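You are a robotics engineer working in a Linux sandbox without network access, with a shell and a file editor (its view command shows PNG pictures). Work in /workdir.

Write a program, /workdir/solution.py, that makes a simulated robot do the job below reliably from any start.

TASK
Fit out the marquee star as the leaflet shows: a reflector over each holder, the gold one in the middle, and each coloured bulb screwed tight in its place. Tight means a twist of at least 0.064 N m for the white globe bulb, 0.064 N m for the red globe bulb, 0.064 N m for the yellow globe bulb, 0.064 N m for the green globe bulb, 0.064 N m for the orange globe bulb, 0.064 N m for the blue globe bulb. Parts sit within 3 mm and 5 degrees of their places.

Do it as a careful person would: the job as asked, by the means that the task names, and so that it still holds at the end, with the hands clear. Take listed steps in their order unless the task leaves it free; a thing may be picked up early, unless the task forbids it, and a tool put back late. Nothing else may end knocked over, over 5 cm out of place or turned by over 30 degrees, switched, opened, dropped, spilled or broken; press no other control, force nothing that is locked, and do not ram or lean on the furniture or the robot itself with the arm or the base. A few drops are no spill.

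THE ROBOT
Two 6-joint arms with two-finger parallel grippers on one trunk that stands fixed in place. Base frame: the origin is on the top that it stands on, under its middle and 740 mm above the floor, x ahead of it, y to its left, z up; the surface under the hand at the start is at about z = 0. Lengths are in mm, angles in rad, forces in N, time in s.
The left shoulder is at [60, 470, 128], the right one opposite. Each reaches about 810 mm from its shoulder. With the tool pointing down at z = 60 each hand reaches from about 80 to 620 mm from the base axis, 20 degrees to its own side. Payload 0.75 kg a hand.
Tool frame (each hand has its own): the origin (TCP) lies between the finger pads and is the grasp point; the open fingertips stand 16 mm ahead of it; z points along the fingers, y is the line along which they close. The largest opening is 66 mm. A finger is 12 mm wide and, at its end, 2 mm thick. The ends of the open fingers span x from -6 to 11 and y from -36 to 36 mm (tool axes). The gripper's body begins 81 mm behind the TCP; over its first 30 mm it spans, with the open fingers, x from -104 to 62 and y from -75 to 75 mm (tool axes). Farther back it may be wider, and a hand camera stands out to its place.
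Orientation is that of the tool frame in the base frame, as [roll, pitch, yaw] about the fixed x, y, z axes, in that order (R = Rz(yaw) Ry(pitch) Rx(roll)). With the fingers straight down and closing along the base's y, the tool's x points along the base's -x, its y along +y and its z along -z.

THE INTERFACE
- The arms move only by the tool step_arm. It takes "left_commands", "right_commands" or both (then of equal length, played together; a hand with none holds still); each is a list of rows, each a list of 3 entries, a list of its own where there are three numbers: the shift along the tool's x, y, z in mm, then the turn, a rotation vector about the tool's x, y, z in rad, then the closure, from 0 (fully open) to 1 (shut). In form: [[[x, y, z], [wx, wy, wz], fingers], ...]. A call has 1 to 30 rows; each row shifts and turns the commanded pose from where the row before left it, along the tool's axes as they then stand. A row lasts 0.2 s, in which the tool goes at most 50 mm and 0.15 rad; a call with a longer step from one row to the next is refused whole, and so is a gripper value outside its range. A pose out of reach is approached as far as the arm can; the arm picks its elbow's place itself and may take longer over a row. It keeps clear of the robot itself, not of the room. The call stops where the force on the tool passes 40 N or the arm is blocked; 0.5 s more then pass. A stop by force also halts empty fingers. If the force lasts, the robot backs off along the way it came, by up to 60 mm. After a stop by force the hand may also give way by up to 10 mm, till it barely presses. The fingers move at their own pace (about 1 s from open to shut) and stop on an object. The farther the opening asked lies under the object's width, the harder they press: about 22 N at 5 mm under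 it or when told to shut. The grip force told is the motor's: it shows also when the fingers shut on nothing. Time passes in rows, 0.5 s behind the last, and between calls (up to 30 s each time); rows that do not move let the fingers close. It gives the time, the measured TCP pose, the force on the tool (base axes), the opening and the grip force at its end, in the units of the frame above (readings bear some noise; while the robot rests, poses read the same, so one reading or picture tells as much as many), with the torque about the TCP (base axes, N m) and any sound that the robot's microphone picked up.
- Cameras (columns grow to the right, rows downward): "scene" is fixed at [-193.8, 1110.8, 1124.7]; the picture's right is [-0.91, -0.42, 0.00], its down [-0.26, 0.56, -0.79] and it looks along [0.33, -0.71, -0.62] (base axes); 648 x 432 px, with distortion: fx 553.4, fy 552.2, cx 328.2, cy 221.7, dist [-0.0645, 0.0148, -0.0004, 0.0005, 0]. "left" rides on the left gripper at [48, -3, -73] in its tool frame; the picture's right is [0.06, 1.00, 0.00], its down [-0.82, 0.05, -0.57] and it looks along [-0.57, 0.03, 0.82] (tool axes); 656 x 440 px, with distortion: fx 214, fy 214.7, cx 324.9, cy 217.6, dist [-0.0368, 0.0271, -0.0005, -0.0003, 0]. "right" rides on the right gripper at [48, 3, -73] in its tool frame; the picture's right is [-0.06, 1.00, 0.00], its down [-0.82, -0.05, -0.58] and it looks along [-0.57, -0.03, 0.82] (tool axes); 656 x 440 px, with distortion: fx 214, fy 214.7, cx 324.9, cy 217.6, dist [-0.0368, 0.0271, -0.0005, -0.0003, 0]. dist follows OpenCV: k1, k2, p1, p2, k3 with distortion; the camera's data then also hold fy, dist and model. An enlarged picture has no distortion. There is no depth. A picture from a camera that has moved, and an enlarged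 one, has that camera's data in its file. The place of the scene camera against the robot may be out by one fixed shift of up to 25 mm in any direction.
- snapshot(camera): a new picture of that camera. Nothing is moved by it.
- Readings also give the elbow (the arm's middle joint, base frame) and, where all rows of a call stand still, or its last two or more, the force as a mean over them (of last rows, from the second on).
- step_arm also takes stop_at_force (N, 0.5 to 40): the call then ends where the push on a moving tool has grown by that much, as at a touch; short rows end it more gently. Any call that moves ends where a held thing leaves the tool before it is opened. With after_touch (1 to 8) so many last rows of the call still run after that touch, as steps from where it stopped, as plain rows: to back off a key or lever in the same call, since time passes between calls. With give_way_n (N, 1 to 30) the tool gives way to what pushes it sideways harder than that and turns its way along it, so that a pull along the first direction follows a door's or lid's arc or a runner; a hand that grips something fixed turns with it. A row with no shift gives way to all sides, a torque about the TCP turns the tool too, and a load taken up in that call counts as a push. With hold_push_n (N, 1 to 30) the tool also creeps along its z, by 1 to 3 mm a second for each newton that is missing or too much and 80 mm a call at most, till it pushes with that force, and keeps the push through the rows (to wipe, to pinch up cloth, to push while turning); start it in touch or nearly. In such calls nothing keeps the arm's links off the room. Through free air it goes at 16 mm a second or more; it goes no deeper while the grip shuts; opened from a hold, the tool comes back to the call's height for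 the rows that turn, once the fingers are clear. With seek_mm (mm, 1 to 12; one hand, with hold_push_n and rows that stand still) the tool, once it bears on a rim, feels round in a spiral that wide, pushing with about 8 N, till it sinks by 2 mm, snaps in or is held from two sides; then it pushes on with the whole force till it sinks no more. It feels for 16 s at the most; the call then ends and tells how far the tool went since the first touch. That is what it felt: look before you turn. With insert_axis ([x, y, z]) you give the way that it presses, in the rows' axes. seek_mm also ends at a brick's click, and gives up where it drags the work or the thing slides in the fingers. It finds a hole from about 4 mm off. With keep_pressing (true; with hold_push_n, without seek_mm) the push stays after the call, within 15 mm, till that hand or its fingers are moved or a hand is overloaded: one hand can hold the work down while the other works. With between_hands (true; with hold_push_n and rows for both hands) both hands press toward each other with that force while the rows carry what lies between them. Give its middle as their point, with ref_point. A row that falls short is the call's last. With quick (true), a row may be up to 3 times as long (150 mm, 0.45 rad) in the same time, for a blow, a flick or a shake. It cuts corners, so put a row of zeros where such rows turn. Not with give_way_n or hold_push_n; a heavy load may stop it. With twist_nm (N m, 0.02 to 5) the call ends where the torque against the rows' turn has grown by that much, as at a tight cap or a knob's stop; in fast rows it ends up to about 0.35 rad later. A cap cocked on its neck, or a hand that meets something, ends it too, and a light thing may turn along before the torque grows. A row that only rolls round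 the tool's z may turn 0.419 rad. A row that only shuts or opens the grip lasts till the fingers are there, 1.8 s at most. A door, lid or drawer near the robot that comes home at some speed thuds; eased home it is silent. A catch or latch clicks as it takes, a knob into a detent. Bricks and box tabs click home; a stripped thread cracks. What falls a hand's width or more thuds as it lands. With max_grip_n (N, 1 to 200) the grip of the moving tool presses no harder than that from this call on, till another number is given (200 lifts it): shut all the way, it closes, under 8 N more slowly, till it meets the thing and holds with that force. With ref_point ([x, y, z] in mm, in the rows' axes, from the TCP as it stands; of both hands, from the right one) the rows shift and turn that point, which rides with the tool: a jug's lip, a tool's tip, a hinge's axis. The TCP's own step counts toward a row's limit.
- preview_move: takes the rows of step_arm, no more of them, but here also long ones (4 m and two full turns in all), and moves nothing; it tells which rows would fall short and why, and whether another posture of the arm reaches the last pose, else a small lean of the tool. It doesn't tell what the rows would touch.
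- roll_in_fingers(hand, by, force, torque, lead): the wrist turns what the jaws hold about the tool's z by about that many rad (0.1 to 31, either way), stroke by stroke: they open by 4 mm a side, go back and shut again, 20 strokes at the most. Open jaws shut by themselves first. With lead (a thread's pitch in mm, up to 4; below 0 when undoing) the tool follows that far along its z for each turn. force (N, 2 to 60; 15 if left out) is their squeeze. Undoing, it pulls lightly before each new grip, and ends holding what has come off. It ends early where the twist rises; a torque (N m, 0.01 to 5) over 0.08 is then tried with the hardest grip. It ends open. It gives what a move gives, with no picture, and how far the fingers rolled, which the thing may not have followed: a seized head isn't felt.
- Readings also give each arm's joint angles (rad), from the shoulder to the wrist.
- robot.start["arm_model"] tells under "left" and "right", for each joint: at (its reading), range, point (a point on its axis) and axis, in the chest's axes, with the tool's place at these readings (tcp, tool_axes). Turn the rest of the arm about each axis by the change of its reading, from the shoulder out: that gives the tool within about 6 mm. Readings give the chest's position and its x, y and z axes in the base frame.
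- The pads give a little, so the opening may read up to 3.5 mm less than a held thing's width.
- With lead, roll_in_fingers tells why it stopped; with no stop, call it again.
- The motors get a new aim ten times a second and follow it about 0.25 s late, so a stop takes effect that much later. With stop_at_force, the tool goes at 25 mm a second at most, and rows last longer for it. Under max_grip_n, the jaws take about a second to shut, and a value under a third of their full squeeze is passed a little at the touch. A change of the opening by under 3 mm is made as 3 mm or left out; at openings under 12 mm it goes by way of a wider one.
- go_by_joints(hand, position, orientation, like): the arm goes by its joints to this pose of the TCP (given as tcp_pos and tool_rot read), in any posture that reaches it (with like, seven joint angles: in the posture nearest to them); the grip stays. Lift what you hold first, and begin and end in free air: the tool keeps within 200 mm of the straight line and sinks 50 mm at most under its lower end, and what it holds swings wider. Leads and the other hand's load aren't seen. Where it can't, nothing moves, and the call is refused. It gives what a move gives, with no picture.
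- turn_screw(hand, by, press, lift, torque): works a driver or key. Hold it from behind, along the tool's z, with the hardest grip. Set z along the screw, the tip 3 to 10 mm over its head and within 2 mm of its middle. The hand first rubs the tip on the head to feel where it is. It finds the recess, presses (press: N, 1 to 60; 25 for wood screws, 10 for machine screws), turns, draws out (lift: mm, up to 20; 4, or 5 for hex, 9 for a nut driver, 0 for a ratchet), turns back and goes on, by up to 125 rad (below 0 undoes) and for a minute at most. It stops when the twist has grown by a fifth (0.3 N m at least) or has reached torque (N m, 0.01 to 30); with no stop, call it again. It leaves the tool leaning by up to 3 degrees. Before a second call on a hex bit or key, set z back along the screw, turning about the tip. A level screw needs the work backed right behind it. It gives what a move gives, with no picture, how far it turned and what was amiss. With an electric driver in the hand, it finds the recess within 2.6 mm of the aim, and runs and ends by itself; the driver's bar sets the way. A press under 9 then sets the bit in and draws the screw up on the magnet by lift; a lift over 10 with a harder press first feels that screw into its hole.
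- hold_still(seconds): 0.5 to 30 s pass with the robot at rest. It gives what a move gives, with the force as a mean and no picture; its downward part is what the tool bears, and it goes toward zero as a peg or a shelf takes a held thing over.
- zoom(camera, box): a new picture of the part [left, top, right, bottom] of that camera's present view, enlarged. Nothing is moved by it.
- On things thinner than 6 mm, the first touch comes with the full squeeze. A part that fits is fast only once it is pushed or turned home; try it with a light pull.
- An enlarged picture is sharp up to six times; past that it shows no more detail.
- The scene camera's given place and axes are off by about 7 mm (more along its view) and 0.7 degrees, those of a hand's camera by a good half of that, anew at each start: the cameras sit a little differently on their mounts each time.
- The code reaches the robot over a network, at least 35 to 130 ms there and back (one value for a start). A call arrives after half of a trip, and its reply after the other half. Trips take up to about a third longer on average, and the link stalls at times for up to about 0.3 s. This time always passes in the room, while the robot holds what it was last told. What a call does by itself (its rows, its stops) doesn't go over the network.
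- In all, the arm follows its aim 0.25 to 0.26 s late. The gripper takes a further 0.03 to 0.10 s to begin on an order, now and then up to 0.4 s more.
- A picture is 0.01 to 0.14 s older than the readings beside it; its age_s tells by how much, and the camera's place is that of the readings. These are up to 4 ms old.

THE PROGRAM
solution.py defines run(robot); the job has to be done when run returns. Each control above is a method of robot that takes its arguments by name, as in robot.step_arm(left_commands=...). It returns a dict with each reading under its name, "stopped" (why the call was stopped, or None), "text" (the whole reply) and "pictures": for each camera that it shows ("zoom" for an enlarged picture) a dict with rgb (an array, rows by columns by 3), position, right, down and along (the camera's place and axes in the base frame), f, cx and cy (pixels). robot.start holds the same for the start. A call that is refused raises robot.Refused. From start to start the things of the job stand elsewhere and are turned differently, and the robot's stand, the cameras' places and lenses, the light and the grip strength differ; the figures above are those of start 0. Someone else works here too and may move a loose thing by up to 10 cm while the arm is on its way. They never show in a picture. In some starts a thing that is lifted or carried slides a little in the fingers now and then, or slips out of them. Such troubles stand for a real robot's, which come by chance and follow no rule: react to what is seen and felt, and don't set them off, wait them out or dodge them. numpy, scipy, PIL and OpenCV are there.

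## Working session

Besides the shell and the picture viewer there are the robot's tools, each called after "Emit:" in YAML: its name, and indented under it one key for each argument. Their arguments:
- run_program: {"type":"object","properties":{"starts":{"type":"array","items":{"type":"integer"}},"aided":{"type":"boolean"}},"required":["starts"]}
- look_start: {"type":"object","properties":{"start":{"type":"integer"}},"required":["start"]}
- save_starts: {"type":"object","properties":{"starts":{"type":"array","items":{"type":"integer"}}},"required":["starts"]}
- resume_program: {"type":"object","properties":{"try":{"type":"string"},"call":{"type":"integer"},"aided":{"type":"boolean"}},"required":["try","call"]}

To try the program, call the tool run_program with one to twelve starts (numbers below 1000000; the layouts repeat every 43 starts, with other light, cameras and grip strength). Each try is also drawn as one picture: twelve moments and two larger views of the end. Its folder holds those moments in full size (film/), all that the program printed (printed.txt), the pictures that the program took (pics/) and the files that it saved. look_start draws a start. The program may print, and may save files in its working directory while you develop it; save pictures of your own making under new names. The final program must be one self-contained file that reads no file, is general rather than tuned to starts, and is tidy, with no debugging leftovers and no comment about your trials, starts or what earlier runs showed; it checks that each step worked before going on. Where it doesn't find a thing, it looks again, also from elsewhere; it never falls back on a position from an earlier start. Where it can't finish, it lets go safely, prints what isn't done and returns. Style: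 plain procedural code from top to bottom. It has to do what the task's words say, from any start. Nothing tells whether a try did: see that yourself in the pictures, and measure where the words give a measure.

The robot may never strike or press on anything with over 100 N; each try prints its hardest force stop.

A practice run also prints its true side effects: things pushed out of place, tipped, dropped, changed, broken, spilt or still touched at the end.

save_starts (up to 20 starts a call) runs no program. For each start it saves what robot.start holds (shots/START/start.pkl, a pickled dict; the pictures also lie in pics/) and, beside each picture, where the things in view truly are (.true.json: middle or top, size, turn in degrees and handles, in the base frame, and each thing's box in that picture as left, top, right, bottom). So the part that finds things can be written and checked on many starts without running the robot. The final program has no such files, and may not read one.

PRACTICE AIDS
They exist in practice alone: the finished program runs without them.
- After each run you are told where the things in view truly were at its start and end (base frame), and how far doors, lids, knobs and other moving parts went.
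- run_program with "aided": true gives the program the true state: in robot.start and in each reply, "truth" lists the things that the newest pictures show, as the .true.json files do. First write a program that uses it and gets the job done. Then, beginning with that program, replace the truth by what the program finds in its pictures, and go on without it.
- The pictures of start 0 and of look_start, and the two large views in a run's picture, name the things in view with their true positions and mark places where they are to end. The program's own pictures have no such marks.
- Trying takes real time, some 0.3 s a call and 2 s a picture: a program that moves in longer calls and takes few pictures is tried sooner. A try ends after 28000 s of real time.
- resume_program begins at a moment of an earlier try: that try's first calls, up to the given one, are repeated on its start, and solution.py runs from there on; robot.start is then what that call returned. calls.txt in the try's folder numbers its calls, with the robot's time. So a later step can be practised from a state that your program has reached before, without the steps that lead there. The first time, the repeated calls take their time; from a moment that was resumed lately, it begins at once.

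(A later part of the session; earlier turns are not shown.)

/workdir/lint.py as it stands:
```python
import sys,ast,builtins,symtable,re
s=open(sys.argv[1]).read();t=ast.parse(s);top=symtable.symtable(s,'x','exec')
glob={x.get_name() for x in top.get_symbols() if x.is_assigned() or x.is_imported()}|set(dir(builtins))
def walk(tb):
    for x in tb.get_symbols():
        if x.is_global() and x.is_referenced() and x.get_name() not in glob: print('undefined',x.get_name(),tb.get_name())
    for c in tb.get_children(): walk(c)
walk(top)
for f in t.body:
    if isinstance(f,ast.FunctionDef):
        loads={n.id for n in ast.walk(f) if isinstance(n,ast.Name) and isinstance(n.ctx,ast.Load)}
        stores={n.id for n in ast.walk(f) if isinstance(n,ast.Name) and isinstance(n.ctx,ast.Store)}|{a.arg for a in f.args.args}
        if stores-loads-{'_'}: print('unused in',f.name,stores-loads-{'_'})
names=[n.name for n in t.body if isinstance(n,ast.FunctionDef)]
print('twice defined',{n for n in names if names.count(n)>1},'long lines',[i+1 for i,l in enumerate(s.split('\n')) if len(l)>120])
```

Emit:
run_program:
  starts: [60,78]

```text
start 60: the program ran to its end; ended at 1078 s after 995 calls; force stops 0; side effects: none; picture: runs/041_start60/film.png
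truly, at the start (base frame, mm): gold reflector middle [374.0, 273.0, 20.0], turned -90.0 degrees; silver reflector middle [469.0, 273.0, 20.0], turned -90.0 degrees; silver reflector middle [279.0, 168.0, 20.0], turned -90.0 degrees; silver reflector middle [374.0, 168.0, 20.0], turned -90.0 degrees; silver reflector middle [495.0, 154.0, 20.0], turned 7.0 degrees; silver reflector middle [279.0, 273.0, 20.0], turned -90.0 degrees; white globe bulb middle [374.0, -367.0, 42.0], turned -90.0 degrees; red globe bulb middle [374.0, -262.0, 42.0], turned -90.0 degrees; yellow globe bulb middle [469.0, -367.0, 42.0], turned -90.0 degrees; green globe bulb middle [469.0, -262.0, 42.0], turned -90.0 degrees; orange globe bulb middle [279.0, -262.0, 42.0], turned -90.0 degrees; blue globe bulb middle [409.0, -439.0, 19.0], turned -92.0 degrees; marquee star middle [376.0, -47.0, 32.0], turned -90.0 degrees; black project board middle [374.0, -47.0, 13.0], turned -90.0 degrees; marquee star leaflet middle [648.0, -86.0, 133.0], turned -91.0 degrees; blue t-shirt middle [353.0, 484.0, 46.0], its own corners (two of the hem, then the upper outer ends) [[311.0, 386.0, 2.0], [329.0, 418.0, 1.0], [392.0, 387.0, 30.0], [379.0, 388.0, 4.0]], the middle of its top edge [374.0, 543.0, 79.0], 12% lying open
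truly, at the end (base frame, mm): gold reflector middle [353.0, -46.0, 45.0], turned -42.0 degrees; silver reflector middle [435.0, -47.0, 45.0], turned 162.0 degrees; silver reflector middle [377.0, -125.0, 45.0], turned 30.0 degrees; silver reflector middle [378.0, 31.0, 45.0], turned 123.0 degrees; silver reflector middle [287.0, 1.0, 45.0], turned 30.0 degrees; silver reflector middle [286.0, -95.0, 45.0], turned 3.0 degrees; white globe bulb middle [353.0, -47.0, 68.0], turned -78.0 degrees; red globe bulb middle [435.0, -47.0, 68.0], turned -41.0 degrees; yellow globe bulb middle [378.0, 31.0, 68.0], turned -90.0 degrees; green globe bulb middle [286.0, 1.0, 68.0], turned -40.0 degrees; orange globe bulb middle [286.0, -95.0, 68.0], turned -100.0 degrees; blue globe bulb middle [378.0, -125.0, 68.0], turned -72.0 degrees; blue t-shirt middle [353.0, 484.0, 46.0], its own corners (two of the hem, then the upper outer ends) [[311.0, 386.0, 2.0], [329.0, 418.0, 1.0], [392.0, 387.0, 30.0], [379.0, 388.0, 4.0]], the middle of its top edge [374.0, 543.0, 79.0], 12% lying open; black project board middle [374.0, -47.0, 13.0], turned -90.0 degrees; marquee star middle [377.0, -47.0, 32.0], turned -90.0 degrees
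The white bulb is screwed home with 0.24 N m.
The red bulb is screwed home with 0.19 N m.
The yellow bulb is screwed home with 0.30 N m.
The green bulb is screwed home with 0.25 N m.
The orange bulb is screwed home with 0.20 N m.
The blue bulb is screwed home with 0.31 N m.

start 78: the program ran to its end; ended at 1349 s after 1234 calls; force stops 0; side effects: none; picture: runs/041_start78/film.png
truly, at the start (base frame, mm): gold reflector middle [374.0, 273.0, 20.0], turned -90.0 degrees; silver reflector middle [540.0, 318.0, 15.0], turned 162.0 degrees; silver reflector middle [279.0, 168.0, 20.0], turned -90.0 degrees; silver reflector middle [372.0, 147.0, 20.0], turned -96.0 degrees; silver reflector middle [494.0, 158.0, 20.0], turned 0.0 degrees; silver reflector middle [279.0, 273.0, 20.0], turned -90.0 degrees; white globe bulb middle [374.0, -367.0, 42.0], turned -90.0 degrees; red globe bulb middle [374.0, -262.0, 42.0], turned -90.0 degrees; yellow globe bulb middle [507.0, -427.0, 20.0], turned -38.0 degrees; green globe bulb middle [516.0, -263.0, 31.0], turned -13.0 degrees; orange globe bulb middle [279.0, -262.0, 42.0], turned -90.0 degrees; blue globe bulb middle [310.0, -453.0, 20.0], turned -82.0 degrees; marquee star middle [376.0, -47.0, 32.0], turned -90.0 degrees; black project board middle [374.0, -47.0, 13.0], turned -90.0 degrees; marquee star leaflet middle [644.0, -47.0, 133.0], turned -90.0 degrees; blue t-shirt middle [353.0, 484.0, 46.0], its own corners (two of the hem, then the upper outer ends) [[311.0, 386.0, 2.0], [329.0, 418.0, 1.0], [392.0, 387.0, 30.0], [379.0, 388.0, 4.0]], the middle of its top edge [374.0, 543.0, 79.0], 12% lying open
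truly, at the end (base frame, mm): gold reflector middle [354.0, -46.0, 45.0], turned -28.0 degrees; silver reflector middle [379.0, -123.0, 45.0], turned 41.0 degrees; silver reflector middle [287.0, -93.0, 45.0], turned -27.0 degrees; silver reflector middle [435.0, -45.0, 45.0], turned -35.0 degrees; silver reflector middle [288.0, 3.0, 45.0], turned -56.0 degrees; silver reflector middle [379.0, 33.0, 45.0], turned 126.0 degrees; white globe bulb middle [354.0, -45.0, 68.0], turned -79.0 degrees; red globe bulb middle [436.0, -45.0, 68.0], turned -43.0 degrees; yellow globe bulb middle [379.0, 33.0, 68.0], turned 100.0 degrees; green globe bulb middle [287.0, 3.0, 68.0], turned -162.0 degrees; orange globe bulb middle [287.0, -94.0, 68.0], turned -90.0 degrees; blue globe bulb middle [379.0, -123.0, 68.0], turned -80.0 degrees; blue t-shirt middle [353.0, 484.0, 46.0], its own corners (two of the hem, then the upper outer ends) [[311.0, 386.0, 2.0], [329.0, 418.0, 1.0], [392.0, 387.0, 30.0], [379.0, 388.0, 4.0]], the middle of its top edge [374.0, 543.0, 79.0], 12% lying open; black project board middle [375.0, -46.0, 13.0], turned -90.0 degrees; marquee star middle [378.0, -45.0, 32.0], turned -90.0 degrees
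The white bulb is screwed home with 0.25 N m.
The red bulb is screwed home with 0.30 N m.
The yellow bulb is screwed home with 0.24 N m.
The green bulb is screwed home with 0.23 N m.
The orange bulb is screwed home with 0.30 N m.
The blue bulb is screwed home with 0.17 N m.
```

```bash
cd /workdir && cp final_038.py solution.py; for r in runs/041_*; do echo == $r; f=$(ls $r/*.txt | grep -v "calls\|printed" | head -1); grep -a -B5 "passed its limit" $f | cut -c1-170; grep -a "set in" $f | cut -c1-120; done
```

```text
== runs/041_start60
[262 268] set in: globe [-0.05  0.85 33.32] tip [ 0.02 -0.87 -2.44]
[265 270] set in: globe [ 0.28 -0.5  32.4 ] tip [ 0.19  0.48 -3.38]
[379 391] set in: globe [ 0.51 -0.55 31.76] tip [ 0.61 -0.37 -4.04]
[501 532] set in: globe [-0.1  -0.65 32.61] tip [ 0.05 -0.68 -3.19]
[619 667] set in: globe [-0.57  0.26 32.87] tip [ 0.3  -0.24 -2.92]
[731 796] set in: globe [ 0.39 -0.36 32.39] tip [-0.27  0.05 -3.4 ]
[882 964] set in: globe [ 0.49 -1.24 33.13] tip [-0.5   0.43 -2.62]
[885 965] set in: globe [ 0.45 -0.83 32.52] tip [-0.31  0.65 -3.25]
== runs/041_start78
[513 514] set in: globe [ 0.48 -0.79 32.39] tip [-0.03 -0.11 -3.4 ]
[631 641] set in: globe [ 0.28  1.49 34.42] tip [ 0.36  1.19 -1.38]
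[636 644] set in: globe [-0.31 -0.02 32.2 ] tip [ 0.44 -0.32 -3.59]
[743 765] set in: globe [ 0.45 -0.23 32.68] tip [-0.47  0.43 -3.1 ]
[873 925] set in: globe [ 0.27  0.16 32.18] tip [ 0.51  0.35 -3.62]
[1020 1096] set in: globe [-0.74  1.22 32.59] tip [ 1.72 -0.81 -3.06]
[1141 1244] set in: globe [ 0.07 -0.54 32.45] tip [ 0.17 -0.02 -3.35]
```

```bash
cd /workdir && cmp solution.py final_038.py && cmp solution.py runs/038_start42/solution.py && echo "clean final in place" && python3 lint.py solution.py; ls runs | sed 's/.*start//' | sort -nu | tr '\n' ' '
```

```text
clean final in place
unused in finger_edge {'outer'}
unused in any_edge {'outer', 'inner'}
twice defined set() long lines []
0 1 2 3 4 5 6 7 8 9 10 11 12 13 14 15 16 17 18 19 20 21 22 23 24 25 26 27 28 29 30 31 32 33 34 35 36 37 38 39 40 41 42 43 44 45 46 48 50 51 52 53 54 55 56 58 59 60 61 63 66 69 74 78 80 87 
```

Emit:
run_program:
  starts: [62,64,68,70,71,72,75,77,79,84]
  aided: false

```text
start 62: the program ran to its end; ended at 1155 s after 1001 calls; force stops 0; side effects: none; picture: runs/042_start62/film.png
truly, at the start (base frame, mm): gold reflector middle [374.0, 273.0, 20.0], turned -90.0 degrees; silver reflector middle [469.0, 273.0, 20.0], turned -90.0 degrees; silver reflector middle [279.0, 168.0, 20.0], turned -90.0 degrees; silver reflector middle [374.0, 168.0, 20.0], turned -90.0 degrees; silver reflector middle [469.0, 168.0, 20.0], turned -90.0 degrees; silver reflector middle [279.0, 273.0, 20.0], turned -90.0 degrees; white globe bulb middle [446.0, -446.0, 20.0], turned -67.0 degrees; red globe bulb middle [406.0, -231.0, 32.0], turned 100.0 degrees; yellow globe bulb middle [469.0, -367.0, 42.0], turned -90.0 degrees; green globe bulb middle [469.0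, -262.0, 42.0], turned -90.0 degrees; orange globe bulb middle [279.0, -262.0, 42.0], turned -90.0 degrees; blue globe bulb middle [266.0, -437.0, 20.0], turned 155.0 degrees; marquee star middle [376.0, -47.0, 32.0], turned -90.0 degrees; black project board middle [374.0, -47.0, 13.0], turned -90.0 degrees; marquee star leaflet middle [644.0, -47.0, 133.0], turned -90.0 degrees; blue t-shirt middle [353.0, 485.0, 46.0], its own corners (two of the hem, then the upper outer ends) [[310.0, 386.0, 2.0], [328.0, 418.0, 1.0], [392.0, 388.0, 30.0], [378.0, 389.0, 4.0]], the middle of its top edge [374.0, 543.0, 79.0], 12% lying open
truly, at the end (base frame, mm): gold reflector middle [352.0, -46.0, 45.0], turned -42.0 degrees; silver reflector middle [377.0, -123.0, 45.0], turned 129.0 degrees; silver reflector middle [378.0, 32.0, 45.0], turned -79.0 degrees; silver reflector middle [286.0, 3.0, 45.0], turned 174.0 degrees; silver reflector middle [286.0, -94.0, 45.0], turned -114.0 degrees; silver reflector middle [433.0, -46.0, 45.0], turned 177.0 degrees; white globe bulb middle [352.0, -46.0, 68.0], turned 157.0 degrees; red globe bulb middle [434.0, -46.0, 68.0], turned -142.0 degrees; yellow globe bulb middle [378.0, 32.0, 68.0], turned -89.0 degrees; green globe bulb middle [286.0, 3.0, 68.0], turned 173.0 degrees; orange globe bulb middle [286.0, -94.0, 68.0], turned -91.0 degrees; blue globe bulb middle [377.0, -124.0, 68.0], turned -162.0 degrees; blue t-shirt middle [353.0, 485.0, 46.0], its own corners (two of the hem, then the upper outer ends) [[310.0, 386.0, 2.0], [328.0, 418.0, 1.0], [392.0, 388.0, 30.0], [378.0, 389.0, 4.0]], the middle of its top edge [374.0, 543.0, 79.0], 12% lying open; black project board middle [374.0, -46.0, 13.0], turned -90.0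 degrees; marquee star middle [376.0, -46.0, 32.0], turned -90.0 degrees
fit_bulb: the bulb has turned in the fingers
The white bulb is screwed home with 0.22 N m.
The red bulb is screwed home with 0.21 N m.
The yellow bulb is screwed home with 0.26 N m.
The green bulb is screwed home with 0.36 N m.
The orange bulb is screwed home with 0.42 N m.
The blue bulb is screwed home with 0.22 N m.

start 64: the program ran to its end; ended at 1276 s after 1070 calls; force stops 0; side effects: none; picture: runs/042_start64/film.png
truly, at the start (base frame, mm): gold reflector middle [206.0, 261.0, 16.0], turned 76.0 degrees; silver reflector middle [469.0, 273.0, 20.0], turned -90.0 degrees; silver reflector middle [279.0, 168.0, 20.0], turned -90.0 degrees; silver reflector middle [374.0, 168.0, 20.0], turned -90.0 degrees; silver reflector middle [469.0, 168.0, 20.0], turned -90.0 degrees; silver reflector middle [279.0, 273.0, 20.0], turned -90.0 degrees; white globe bulb middle [249.0, -457.0, 16.0], turned -122.0 degrees; red globe bulb middle [374.0, -262.0, 42.0], turned -90.0 degrees; yellow globe bulb middle [520.0, -394.0, 35.0], turned -27.0 degrees; green globe bulb middle [460.0, -210.0, 35.0], turned 109.0 degrees; orange globe bulb middle [279.0, -262.0, 42.0], turned -90.0 degrees; blue globe bulb middle [325.0, -455.0, 20.0], turned 41.0 degrees; marquee star middle [376.0, -47.0, 32.0], turned -90.0 degrees; black project board middle [374.0, -47.0, 13.0], turned -90.0 degrees; marquee star leaflet middle [644.0, -47.0, 133.0], turned -90.0 degrees; blue t-shirt middle [353.0, 484.0, 46.0], its own corners (two of the hem, then the upper outer ends) [[311.0, 386.0, 2.0], [329.0, 418.0, 1.0], [392.0, 387.0, 30.0], [379.0, 388.0, 4.0]], the middle of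 its top edge [374.0, 543.0, 79.0], 12% lying open
truly, at the end (base frame, mm): gold reflector middle [353.0, -48.0, 45.0], turned 168.0 degrees; silver reflector middle [287.0, -95.0, 45.0], turned -115.0 degrees; silver reflector middle [378.0, -125.0, 45.0], turned 3.0 degrees; silver reflector middle [378.0, 30.0, 45.0], turned -80.0 degrees; silver reflector middle [287.0, 1.0, 45.0], turned -165.0 degrees; silver reflector middle [435.0, -48.0, 45.0], turned -5.0 degrees; white globe bulb middle [353.0, -47.0, 68.0], turned -126.0 degrees; red globe bulb middle [435.0, -48.0, 68.0], turned -18.0 degrees; yellow globe bulb middle [379.0, 30.0, 68.0], turned 143.0 degrees; green globe bulb middle [287.0, 1.0, 68.0], turned -92.0 degrees; orange globe bulb middle [286.0, -95.0, 68.0], turned -64.0 degrees; blue globe bulb middle [378.0, -126.0, 68.0], turned -86.0 degrees; blue t-shirt middle [353.0, 484.0, 46.0], its own corners (two of the hem, then the upper outer ends) [[311.0, 386.0, 2.0], [329.0, 418.0, 1.0], [392.0, 387.0, 30.0], [379.0, 388.0, 4.0]], the middle of its top edge [374.0, 543.0, 79.0], 12% lying open; black project board middle [374.0, -48.0, 13.0], turned -90.0 degrees; marquee star middle [377.0, -48.0, 32.0], turned -90.0 degrees
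fit_bulb: stopped in row 3 (right hand): the held thing left the tool; the commanded pose is now the measured one
The white bulb is screwed home with 0.16 N m.
The red bulb is screwed home with 0.26 N m.
The yellow bulb is screwed home with 0.18 N m.
The green bulb is screwed home with 0.17 N m.
The orange bulb is screwed home with 0.19 N m.
The blue bulb is screwed home with 0.17 N m.

start 68: the program ran to its end; ended at 1126 s after 1011 calls; force stops 0; side effects: none; picture: runs/042_start68/film.png
truly, at the start (base frame, mm): gold reflector middle [542.0, 248.0, 16.0], turned 102.0 degrees; silver reflector middle [469.0, 273.0, 20.0], turned -90.0 degrees; silver reflector middle [279.0, 168.0, 20.0], turned -90.0 degrees; silver reflector middle [374.0, 168.0, 20.0], turned -90.0 degrees; silver reflector middle [469.0, 168.0, 20.0], turned -90.0 degrees; silver reflector middle [279.0, 273.0, 20.0], turned -90.0 degrees; white globe bulb middle [374.0, -367.0, 42.0], turned -90.0 degrees; red globe bulb middle [350.0, -208.0, 31.0], turned 131.0 degrees; yellow globe bulb middle [490.0, -315.0, 31.0], turned -149.0 degrees; green globe bulb middle [490.0, -228.0, 27.0], turned 19.0 degrees; orange globe bulb middle [279.0, -262.0, 42.0], turned -90.0 degrees; blue globe bulb middle [444.0, -445.0, 20.0], turned -35.0 degrees; marquee star middle [376.0, -47.0, 32.0], turned -90.0 degrees; black project board middle [374.0, -47.0, 13.0], turned -90.0 degrees; marquee star leaflet middle [652.0, -25.0, 133.0], turned -90.0 degrees
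truly, at the end (base frame, mm): gold reflector middle [353.0, -46.0, 45.0], turned 57.0 degrees; silver reflector middle [378.0, -125.0, 45.0], turned 172.0 degrees; silver reflector middle [435.0, -46.0, 45.0], turned 175.0 degrees; silver reflector middle [379.0, 31.0, 45.0], turned -90.0 degrees; silver reflector middle [286.0, 3.0, 45.0], turned -39.0 degrees; silver reflector middle [287.0, -95.0, 45.0], turned 6.0 degrees; white globe bulb middle [353.0, -46.0, 68.0], turned -31.0 degrees; red globe bulb middle [435.0, -46.0, 68.0], turned 109.0 degrees; yellow globe bulb middle [378.0, 32.0, 68.0], turned -124.0 degrees; green globe bulb middle [287.0, 2.0, 68.0], turned -48.0 degrees; orange globe bulb middle [286.0, -94.0, 68.0], turned -55.0 degrees; blue globe bulb middle [378.0, -124.0, 68.0], turned -63.0 degrees; blue t-shirt middle [353.0, 484.0, 46.0], its own corners (two of the hem, then the upper outer ends) [[311.0, 386.0, 2.0], [329.0, 418.0, 1.0], [392.0, 387.0, 30.0], [379.0, 388.0, 4.0]], the middle of its top edge [374.0, 543.0, 79.0], 12% lying open; black project board middle [375.0, -46.0, 13.0], turned -90.0 degrees; marquee star middle [377.0, -46.0, 32.0], turned -90.0 degrees
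The white bulb is screwed home with 0.23 N m.
The red bulb is screwed home with 0.28 N m.
The yellow bulb is screwed home with 0.19 N m.
The green bulb is screwed home with 0.33 N m.
The orange bulb is screwed home with 0.29 N m.
The blue bulb is screwed home with 0.19 N m.

start 70: the program ran to its end; ended at 1194 s after 1058 calls; force stops 0; side effects: none; picture: runs/042_start70/film.png
truly, at the start (base frame, mm): gold reflector middle [374.0, 273.0, 20.0], turned -90.0 degrees; silver reflector middle [469.0, 273.0, 20.0], turned -90.0 degrees; silver reflector middle [279.0, 168.0, 20.0], turned -90.0 degrees; silver reflector middle [374.0, 168.0, 20.0], turned -90.0 degrees; silver reflector middle [490.0, 147.0, 20.0], turned 122.0 degrees; silver reflector middle [279.0, 273.0, 20.0], turned -90.0 degrees; white globe bulb middle [239.0, -452.0, 20.0], turned -4.0 degrees; red globe bulb middle [358.0, -222.0, 30.0], turned 94.0 degrees; yellow globe bulb middle [519.0, -337.0, 31.0], turned -125.0 degrees; green globe bulb middle [473.0, -220.0, 35.0], turned 71.0 degrees; orange globe bulb middle [279.0, -262.0, 42.0], turned -90.0 degrees; blue globe bulb middle [431.0, -454.0, 20.0], turned 18.0 degrees; marquee star middle [376.0, -47.0, 32.0], turned -90.0 degrees; black project board middle [374.0, -47.0, 13.0], turned -90.0 degrees; marquee star leaflet middle [644.0, -47.0, 133.0], turned -90.0 degrees
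truly, at the end (base frame, mm): gold reflector middle [353.0, -45.0, 45.0], turned -20.0 degrees; silver reflector middle [287.0, -94.0, 45.0], turned -117.0 degrees; silver reflector middle [379.0, -123.0, 45.0], turned -6.0 degrees; silver reflector middle [378.0, 33.0, 45.0], turned -57.0 degrees; silver reflector middle [286.0, 3.0, 45.0], turned 133.0 degrees; silver reflector middle [434.0, -45.0, 45.0], turned 5.0 degrees; white globe bulb middle [353.0, -45.0, 68.0], turned -102.0 degrees; red globe bulb middle [435.0, -45.0, 68.0], turned -85.0 degrees; yellow globe bulb middle [378.0, 33.0, 68.0], turned -168.0 degrees; green globe bulb middle [286.0, 3.0, 68.0], turned -23.0 degrees; orange globe bulb middle [287.0, -93.0, 68.0], turned -65.0 degrees; blue globe bulb middle [378.0, -123.0, 68.0], turned -137.0 degrees; blue t-shirt middle [353.0, 484.0, 46.0], its own corners (two of the hem, then the upper outer ends) [[311.0, 386.0, 2.0], [329.0, 418.0, 1.0], [392.0, 387.0, 30.0], [379.0, 388.0, 4.0]], the middle of its top edge [374.0, 543.0, 79.0], 12% lying open; black project board middle [374.0, -46.0, 13.0], turned -90.0 degrees; marquee star middle [377.0, -45.0, 32.0], turned -90.0 degrees
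The white bulb is screwed home with 0.26 N m.
The red bulb is screwed home with 0.27 N m.
The yellow bulb is screwed home with 0.20 N m.
The green bulb is screwed home with 0.20 N m.
The orange bulb is screwed home with 0.46 N m.
The blue bulb is screwed home with 0.18 N m.

start 71: the program ran to its end; ended at 1104 s after 968 calls; force stops 0; side effects: none; picture: runs/042_start71/film.png
truly, at the start (base frame, mm): gold reflector middle [542.0, 281.0, 16.0], turned 163.0 degrees; silver reflector middle [469.0, 273.0, 20.0], turned -90.0 degrees; silver reflector middle [279.0, 168.0, 20.0], turned -90.0 degrees; silver reflector middle [374.0, 168.0, 20.0], turned -90.0 degrees; silver reflector middle [469.0, 168.0, 20.0], turned -90.0 degrees; silver reflector middle [279.0, 273.0, 20.0], turned -90.0 degrees; white globe bulb middle [374.0, -367.0, 42.0], turned -90.0 degrees; red globe bulb middle [374.0, -262.0, 42.0], turned -90.0 degrees; yellow globe bulb middle [514.0, -401.0, 31.0], turned 159.0 degrees; green globe bulb middle [469.0, -262.0, 42.0], turned -90.0 degrees; orange globe bulb middle [279.0, -262.0, 42.0], turned -90.0 degrees; blue globe bulb middle [357.0, -463.0, 20.0], turned 38.0 degrees; marquee star middle [376.0, -47.0, 32.0], turned -90.0 degrees; black project board middle [374.0, -47.0, 13.0], turned -90.0 degrees; marquee star leaflet middle [644.0, -47.0, 133.0], turned -90.0 degrees; blue t-shirt middle [353.0, 484.0, 46.0], its own corners (two of the hem, then the upper outer ends) [[311.0, 386.0, 2.0], [329.0, 418.0, 1.0], [392.0, 387.0, 30.0], [379.0, 388.0, 4.0]], the middle of its top edge [374.0, 543.0, 79.0], 12% lying open
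truly, at the end (base frame, mm): gold reflector middle [352.0, -46.0, 45.0], turned 120.0 degrees; silver reflector middle [377.0, -124.0, 45.0], turned 173.0 degrees; silver reflector middle [286.0, -94.0, 45.0], turned -65.0 degrees; silver reflector middle [286.0, 2.0, 45.0], turned -118.0 degrees; silver reflector middle [377.0, 32.0, 45.0], turned -66.0 degrees; silver reflector middle [434.0, -46.0, 45.0], turned 163.0 degrees; white globe bulb middle [352.0, -46.0, 68.0], turned -80.0 degrees; red globe bulb middle [434.0, -46.0, 68.0], turned -54.0 degrees; yellow globe bulb middle [377.0, 32.0, 68.0], turned -143.0 degrees; green globe bulb middle [286.0, 2.0, 68.0], turned -92.0 degrees; orange globe bulb middle [286.0, -94.0, 68.0], turned -65.0 degrees; blue globe bulb middle [377.0, -124.0, 68.0], turned -177.0 degrees; blue t-shirt middle [353.0, 484.0, 46.0], its own corners (two of the hem, then the upper outer ends) [[311.0, 386.0, 2.0], [329.0, 418.0, 1.0], [392.0, 387.0, 30.0], [379.0, 388.0, 4.0]], the middle of its top edge [374.0, 543.0, 79.0], 12% lying open; black project board middle [374.0, -47.0, 13.0], turned -90.0 degrees; marquee star middle [376.0, -46.0, 32.0], turned -90.0 degrees
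fit_reflector: the part is no longer where it was
The white bulb is screwed home with 0.30 N m.
The red bulb is screwed home with 0.34 N m.
The yellow bulb is screwed home with 0.25 N m.
The green bulb is screwed home with 0.22 N m.
The orange bulb is screwed home with 0.39 N m.
The blue bulb is screwed home with 0.28 N m.

start 72: the program ran to its end; ended at 1200 s after 1076 calls; force stops 0; side effects: none; picture: runs/042_start72/film.png
truly, at the start (base frame, mm): gold reflector middle [533.0, 227.0, 20.0], turned 92.0 degrees; silver reflector middle [469.0, 273.0, 20.0], turned -90.0 degrees; silver reflector middle [279.0, 168.0, 20.0], turned -90.0 degrees; silver reflector middle [374.0, 168.0, 20.0], turned -90.0 degrees; silver reflector middle [469.0, 168.0, 20.0], turned -90.0 degrees; silver reflector middle [209.0, 332.0, 14.0], turned -171.0 degrees; white globe bulb middle [223.0, -434.0, 20.0], turned 86.0 degrees; red globe bulb middle [374.0, -262.0, 42.0], turned -90.0 degrees; yellow globe bulb middle [469.0, -367.0, 42.0], turned -90.0 degrees; green globe bulb middle [469.0, -262.0, 42.0], turned -90.0 degrees; orange globe bulb middle [561.0, -418.0, 17.0], turned 62.0 degrees; blue globe bulb middle [279.0, -367.0, 42.0], turned -90.0 degrees; marquee star middle [376.0, -47.0, 32.0], turned -90.0 degrees; black project board middle [374.0, -47.0, 13.0], turned -90.0 degrees; marquee star leaflet middle [651.0, -56.0, 133.0], turned -91.0 degrees
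truly, at the end (base frame, mm): gold reflector middle [353.0, -47.0, 45.0], turned 80.0 degrees; silver reflector middle [435.0, -47.0, 45.0], turned -35.0 degrees; silver reflector middle [377.0, -124.0, 45.0], turned 18.0 degrees; silver reflector middle [378.0, 32.0, 45.0], turned 125.0 degrees; silver reflector middle [286.0, -95.0, 45.0], turned -102.0 degrees; silver reflector middle [286.0, 2.0, 45.0], turned 129.0 degrees; white globe bulb middle [352.0, -46.0, 68.0], turned -168.0 degrees; red globe bulb middle [434.0, -47.0, 68.0], turned -42.0 degrees; yellow globe bulb middle [378.0, 32.0, 68.0], turned -45.0 degrees; green globe bulb middle [286.0, 2.0, 68.0], turned -40.0 degrees; orange globe bulb middle [286.0, -94.0, 68.0], turned 69.0 degrees; blue globe bulb middle [378.0, -124.0, 68.0], turned -54.0 degrees; blue t-shirt middle [353.0, 485.0, 46.0], its own corners (two of the hem, then the upper outer ends) [[310.0, 386.0, 2.0], [328.0, 418.0, 1.0], [392.0, 388.0, 30.0], [378.0, 389.0, 4.0]], the middle of its top edge [374.0, 543.0, 79.0], 12% lying open; black project board middle [374.0, -47.0, 13.0], turned -90.0 degrees; marquee star middle [377.0, -46.0, 32.0], turned -90.0 degrees
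fit_bulb: stopped in row 1 (right hand): the held thing left the tool; the commanded pose is now the measured one
The white bulb is screwed home with 0.28 N m.
The red bulb is screwed home with 0.20 N m.
The yellow bulb is screwed home with 0.18 N m.
The green bulb is screwed home with 0.33 N m.
The orange bulb is screwed home with 0.18 N m.
The blue bulb is screwed home with 0.24 N m.

start 75: the program ran to its end; ended at 1229 s after 1085 calls; force stops 0; side effects: none; picture: runs/042_start75/film.png
truly, at the start (base frame, mm): gold reflector middle [374.0, 273.0, 20.0], turned -90.0 degrees; silver reflector middle [469.0, 273.0, 20.0], turned -90.0 degrees; silver reflector middle [203.0, 311.0, 15.0], turned -69.0 degrees; silver reflector middle [374.0, 149.0, 20.0], turned 24.0 degrees; silver reflector middle [469.0, 168.0, 20.0], turned -90.0 degrees; silver reflector middle [279.0, 273.0, 20.0], turned -90.0 degrees; white globe bulb middle [407.0, -460.0, 20.0], turned -88.0 degrees; red globe bulb middle [374.0, -262.0, 42.0], turned -90.0 degrees; yellow globe bulb middle [527.0, -374.0, 30.0], turned 91.0 degrees; green globe bulb middle [523.0, -254.0, 35.0], turned 27.0 degrees; orange globe bulb middle [317.0, -201.0, 28.0], turned 69.0 degrees; blue globe bulb middle [378.0, -399.0, 33.0], turned -97.0 degrees; marquee star middle [376.0, -47.0, 32.0], turned -90.0 degrees; black project board middle [374.0, -47.0, 13.0], turned -90.0 degrees; marquee star leaflet middle [644.0, -47.0, 133.0], turned -90.0 degrees
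truly, at the end (base frame, mm): gold reflector middle [352.0, -46.0, 45.0], turned -42.0 degrees; silver reflector middle [434.0, -46.0, 45.0], turned -42.0 degrees; silver reflector middle [378.0, -124.0, 45.0], turned 66.0 degrees; silver reflector middle [377.0, 32.0, 45.0], turned 96.0 degrees; silver reflector middle [285.0, 2.0, 45.0], turned -115.0 degrees; silver reflector middle [286.0, -95.0, 45.0], turned -20.0 degrees; white globe bulb middle [352.0, -46.0, 68.0], turned -60.0 degrees; red globe bulb middle [434.0, -46.0, 68.0], turned -42.0 degrees; yellow globe bulb middle [378.0, 32.0, 68.0], turned -73.0 degrees; green globe bulb middle [286.0, 2.0, 68.0], turned 161.0 degrees; orange globe bulb middle [286.0, -95.0, 68.0], turned 89.0 degrees; blue globe bulb middle [378.0, -124.0, 68.0], turned -176.0 degrees; blue t-shirt middle [353.0, 484.0, 46.0], its own corners (two of the hem, then the upper outer ends) [[311.0, 386.0, 2.0], [329.0, 418.0, 1.0], [392.0, 387.0, 30.0], [379.0, 388.0, 4.0]], the middle of its top edge [374.0, 543.0, 79.0], 12% lying open; black project board middle [374.0, -47.0, 13.0], turned -90.0 degrees; marquee star middle [376.0, -46.0, 32.0], turned -90.0 degrees
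fit_reflector: the part is no longer where it was
The white bulb is screwed home with 0.20 N m.
The red bulb is screwed home with 0.31 N m.
The yellow bulb is screwed home with 0.32 N m.
The green bulb is screwed home with 0.24 N m.
The orange bulb is screwed home with 0.19 N m.
The blue bulb is screwed home with 0.25 N m.

start 77: the program ran to its end; ended at 1219 s after 1053 calls; force stops 0; side effects: none; picture: runs/042_start77/film.png
truly, at the start (base frame, mm): gold reflector middle [539.0, 326.0, 15.0], turned 171.0 degrees; silver reflector middle [545.0, 224.0, 15.0], turned -28.0 degrees; silver reflector middle [206.0, 296.0, 16.0], turned -78.0 degrees; silver reflector middle [374.0, 168.0, 20.0], turned -90.0 degrees; silver reflector middle [469.0, 168.0, 20.0], turned -90.0 degrees; silver reflector middle [279.0, 273.0, 20.0], turned -90.0 degrees; white globe bulb middle [375.0, -299.0, 30.0], turned 72.0 degrees; red globe bulb middle [378.0, -224.0, 31.0], turned 144.0 degrees; yellow globe bulb middle [495.0, -440.0, 24.0], turned -87.0 degrees; green globe bulb middle [497.0, -217.0, 31.0], turned 80.0 degrees; orange globe bulb middle [279.0, -262.0, 42.0], turned -90.0 degrees; blue globe bulb middle [301.0, -438.0, 20.0], turned 16.0 degrees; marquee star middle [376.0, -47.0, 32.0], turned -90.0 degrees; black project board middle [374.0, -47.0, 13.0], turned -90.0 degrees; marquee star leaflet middle [644.0, -47.0, 133.0], turned -90.0 degrees; blue t-shirt middle [353.0, 484.0, 46.0], its own corners (two of the hem, then the upper outer ends) [[311.0, 386.0, 2.0], [329.0, 418.0, 1.0], [392.0, 387.0, 30.0], [379.0, 388.0, 4.0]], the middle of its top edge [374.0, 543.0, 79.0], 12% lying open
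truly, at the end (base frame, mm): gold reflector middle [352.0, -46.0, 45.0], turned 92.0 degrees; silver reflector middle [434.0, -47.0, 45.0], turned -95.0 degrees; silver reflector middle [378.0, -125.0, 45.0], turned 45.0 degrees; silver reflector middle [286.0, 2.0, 45.0], turned 174.0 degrees; silver reflector middle [378.0, 31.0, 45.0], turned -89.0 degrees; silver reflector middle [286.0, -94.0, 45.0], turned -6.0 degrees; white globe bulb middle [353.0, -47.0, 68.0], turned 134.0 degrees; red globe bulb middle [435.0, -47.0, 68.0], turned 167.0 degrees; yellow globe bulb middle [378.0, 31.0, 68.0], turned -120.0 degrees; green globe bulb middle [286.0, 2.0, 68.0], turned 143.0 degrees; orange globe bulb middle [286.0, -95.0, 68.0], turned -65.0 degrees; blue globe bulb middle [378.0, -125.0, 68.0], turned -62.0 degrees; blue t-shirt middle [353.0, 484.0, 46.0], its own corners (two of the hem, then the upper outer ends) [[311.0, 386.0, 2.0], [329.0, 418.0, 1.0], [392.0, 387.0, 30.0], [379.0, 388.0, 4.0]], the middle of its top edge [374.0, 543.0, 79.0], 12% lying open; black project board middle [374.0, -47.0, 13.0], turned -90.0 degrees; marquee star middle [377.0, -47.0, 32.0], turned -90.0 degrees
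The white bulb is screwed home with 0.29 N m.
The red bulb is screwed home with 0.18 N m.
The yellow bulb is screwed home with 0.36 N m.
The green bulb is screwed home with 0.23 N m.
The orange bulb is screwed home with 0.26 N m.
The blue bulb is screwed home with 0.24 N m.

start 79: the program ran to its end; ended at 1181 s after 1086 calls; force stops 0; side effects: none; picture: runs/042_start79/film.png
truly, at the start (base frame, mm): gold reflector middle [543.0, 257.0, 15.0], turned 77.0 degrees; silver reflector middle [469.0, 273.0, 20.0], turned -90.0 degrees; silver reflector middle [279.0, 168.0, 20.0], turned -90.0 degrees; silver reflector middle [374.0, 168.0, 20.0], turned -90.0 degrees; silver reflector middle [479.0, 146.0, 20.0], turned -123.0 degrees; silver reflector middle [206.0, 260.0, 16.0], turned -88.0 degrees; white globe bulb middle [366.0, -466.0, 20.0], turned 174.0 degrees; red globe bulb middle [385.0, -222.0, 35.0], turned 84.0 degrees; yellow globe bulb middle [511.0, -405.0, 30.0], turned 70.0 degrees; green globe bulb middle [469.0, -262.0, 42.0], turned -90.0 degrees; orange globe bulb middle [279.0, -262.0, 42.0], turned -90.0 degrees; blue globe bulb middle [279.0, -367.0, 42.0], turned -90.0 degrees; marquee star middle [376.0, -47.0, 32.0], turned -90.0 degrees; black project board middle [374.0, -47.0, 13.0], turned -90.0 degrees; marquee star leaflet middle [644.0, -47.0, 133.0], turned -90.0 degrees; blue t-shirt middle [353.0, 485.0, 46.0], its own corners (two of the hem, then the upper outer ends) [[310.0, 386.0, 2.0], [328.0, 418.0, 1.0], [392.0, 388.0, 30.0], [378.0, 389.0, 4.0]], the middle of its top edge [374.0, 543.0, 79.0], 12% lying open
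truly, at the end (base frame, mm): gold reflector middle [352.0, -46.0, 45.0], turned 27.0 degrees; silver reflector middle [434.0, -47.0, 45.0], turned 66.0 degrees; silver reflector middle [285.0, -94.0, 45.0], turned 19.0 degrees; silver reflector middle [378.0, 32.0, 45.0], turned -55.0 degrees; silver reflector middle [287.0, 2.0, 45.0], turned 174.0 degrees; silver reflector middle [378.0, -124.0, 45.0], turned 34.0 degrees; white globe bulb middle [352.0, -46.0, 68.0], turned -131.0 degrees; red globe bulb middle [434.0, -46.0, 68.0], turned -131.0 degrees; yellow globe bulb middle [378.0, 32.0, 68.0], turned -79.0 degrees; green globe bulb middle [286.0, 2.0, 68.0], turned -90.0 degrees; orange globe bulb middle [286.0, -94.0, 68.0], turned -53.0 degrees; blue globe bulb middle [378.0, -124.0, 68.0], turned -53.0 degrees; blue t-shirt middle [353.0, 485.0, 46.0], its own corners (two of the hem, then the upper outer ends) [[310.0, 386.0, 2.0], [328.0, 418.0, 1.0], [392.0, 388.0, 30.0], [378.0, 389.0, 4.0]], the middle of its top edge [374.0, 543.0, 79.0], 12% lying open; black project board middle [374.0, -47.0, 13.0], turned -90.0 degrees; marquee star middle [376.0, -46.0, 32.0], turned -90.0 degrees
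fit_reflector: the part does not show in the fingers
The white bulb is screwed home with 0.28 N m.
The red bulb is screwed home with 0.23 N m.
The yellow bulb is screwed home with 0.21 N m.
The green bulb is screwed home with 0.40 N m.
The orange bulb is screwed home with 0.23 N m.
The blue bulb is screwed home with 0.29 N m.

start 84: the program ran to its end; ended at 1191 s after 1072 calls; force stops 0; side effects: none; picture: runs/042_start84/film.png
truly, at the start (base frame, mm): gold reflector middle [374.0, 273.0, 20.0], turned -90.0 degrees; silver reflector middle [532.0, 295.0, 20.0], turned -89.0 degrees; silver reflector middle [206.0, 273.0, 16.0], turned 167.0 degrees; silver reflector middle [374.0, 168.0, 20.0], turned -90.0 degrees; silver reflector middle [469.0, 168.0, 20.0], turned -90.0 degrees; silver reflector middle [297.0, 154.0, 20.0], turned -103.0 degrees; white globe bulb middle [431.0, -449.0, 20.0], turned 156.0 degrees; red globe bulb middle [396.0, -217.0, 35.0], turned 87.0 degrees; yellow globe bulb middle [510.0, -331.0, 30.0], turned 63.0 degrees; green globe bulb middle [469.0, -262.0, 42.0], turned -90.0 degrees; orange globe bulb middle [279.0, -262.0, 42.0], turned -90.0 degrees; blue globe bulb middle [276.0, -454.0, 20.0], turned -139.0 degrees; marquee star middle [376.0, -47.0, 32.0], turned -90.0 degrees; black project board middle [374.0, -47.0, 13.0], turned -90.0 degrees; marquee star leaflet middle [648.0, -7.0, 133.0], turned -90.0 degrees; blue t-shirt middle [353.0, 484.0, 46.0], its own corners (two of the hem, then the upper outer ends) [[311.0, 386.0, 2.0], [329.0, 418.0, 1.0], [392.0, 387.0, 30.0], [379.0, 388.0, 4.0]], the middle of its top edge [374.0, 543.0, 79.0], 12% lying open
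truly, at the end (base frame, mm): gold reflector middle [352.0, -46.0, 45.0], turned -44.0 degrees; silver reflector middle [434.0, -46.0, 45.0], turned -174.0 degrees; silver reflector middle [378.0, -124.0, 45.0], turned -59.0 degrees; silver reflector middle [378.0, 31.0, 45.0], turned -81.0 degrees; silver reflector middle [286.0, 1.0, 45.0], turned 173.0 degrees; silver reflector middle [286.0, -95.0, 45.0], turned -66.0 degrees; white globe bulb middle [352.0, -47.0, 68.0], turned -114.0 degrees; red globe bulb middle [434.0, -47.0, 68.0], turned -79.0 degrees; yellow globe bulb middle [378.0, 31.0, 68.0], turned -94.0 degrees; green globe bulb middle [286.0, 1.0, 68.0], turned -67.0 degrees; orange globe bulb middle [286.0, -95.0, 68.0], turned -91.0 degrees; blue globe bulb middle [378.0, -125.0, 68.0], turned -90.0 degrees; blue t-shirt middle [353.0, 484.0, 46.0], its own corners (two of the hem, then the upper outer ends) [[311.0, 386.0, 2.0], [329.0, 418.0, 1.0], [392.0, 387.0, 30.0], [379.0, 388.0, 4.0]], the middle of its top edge [374.0, 543.0, 79.0], 12% lying open; black project board middle [374.0, -47.0, 13.0], turned -90.0 degrees; marquee star middle [377.0, -47.0, 32.0], turned -90.0 degrees
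The white bulb is screwed home with 0.26 N m.
The red bulb is screwed home with 0.24 N m.
The yellow bulb is screwed home with 0.33 N m.
The green bulb is screwed home with 0.29 N m.
The orange bulb is screwed home with 0.24 N m.
The blue bulb is screwed home with 0.20 N m.
```

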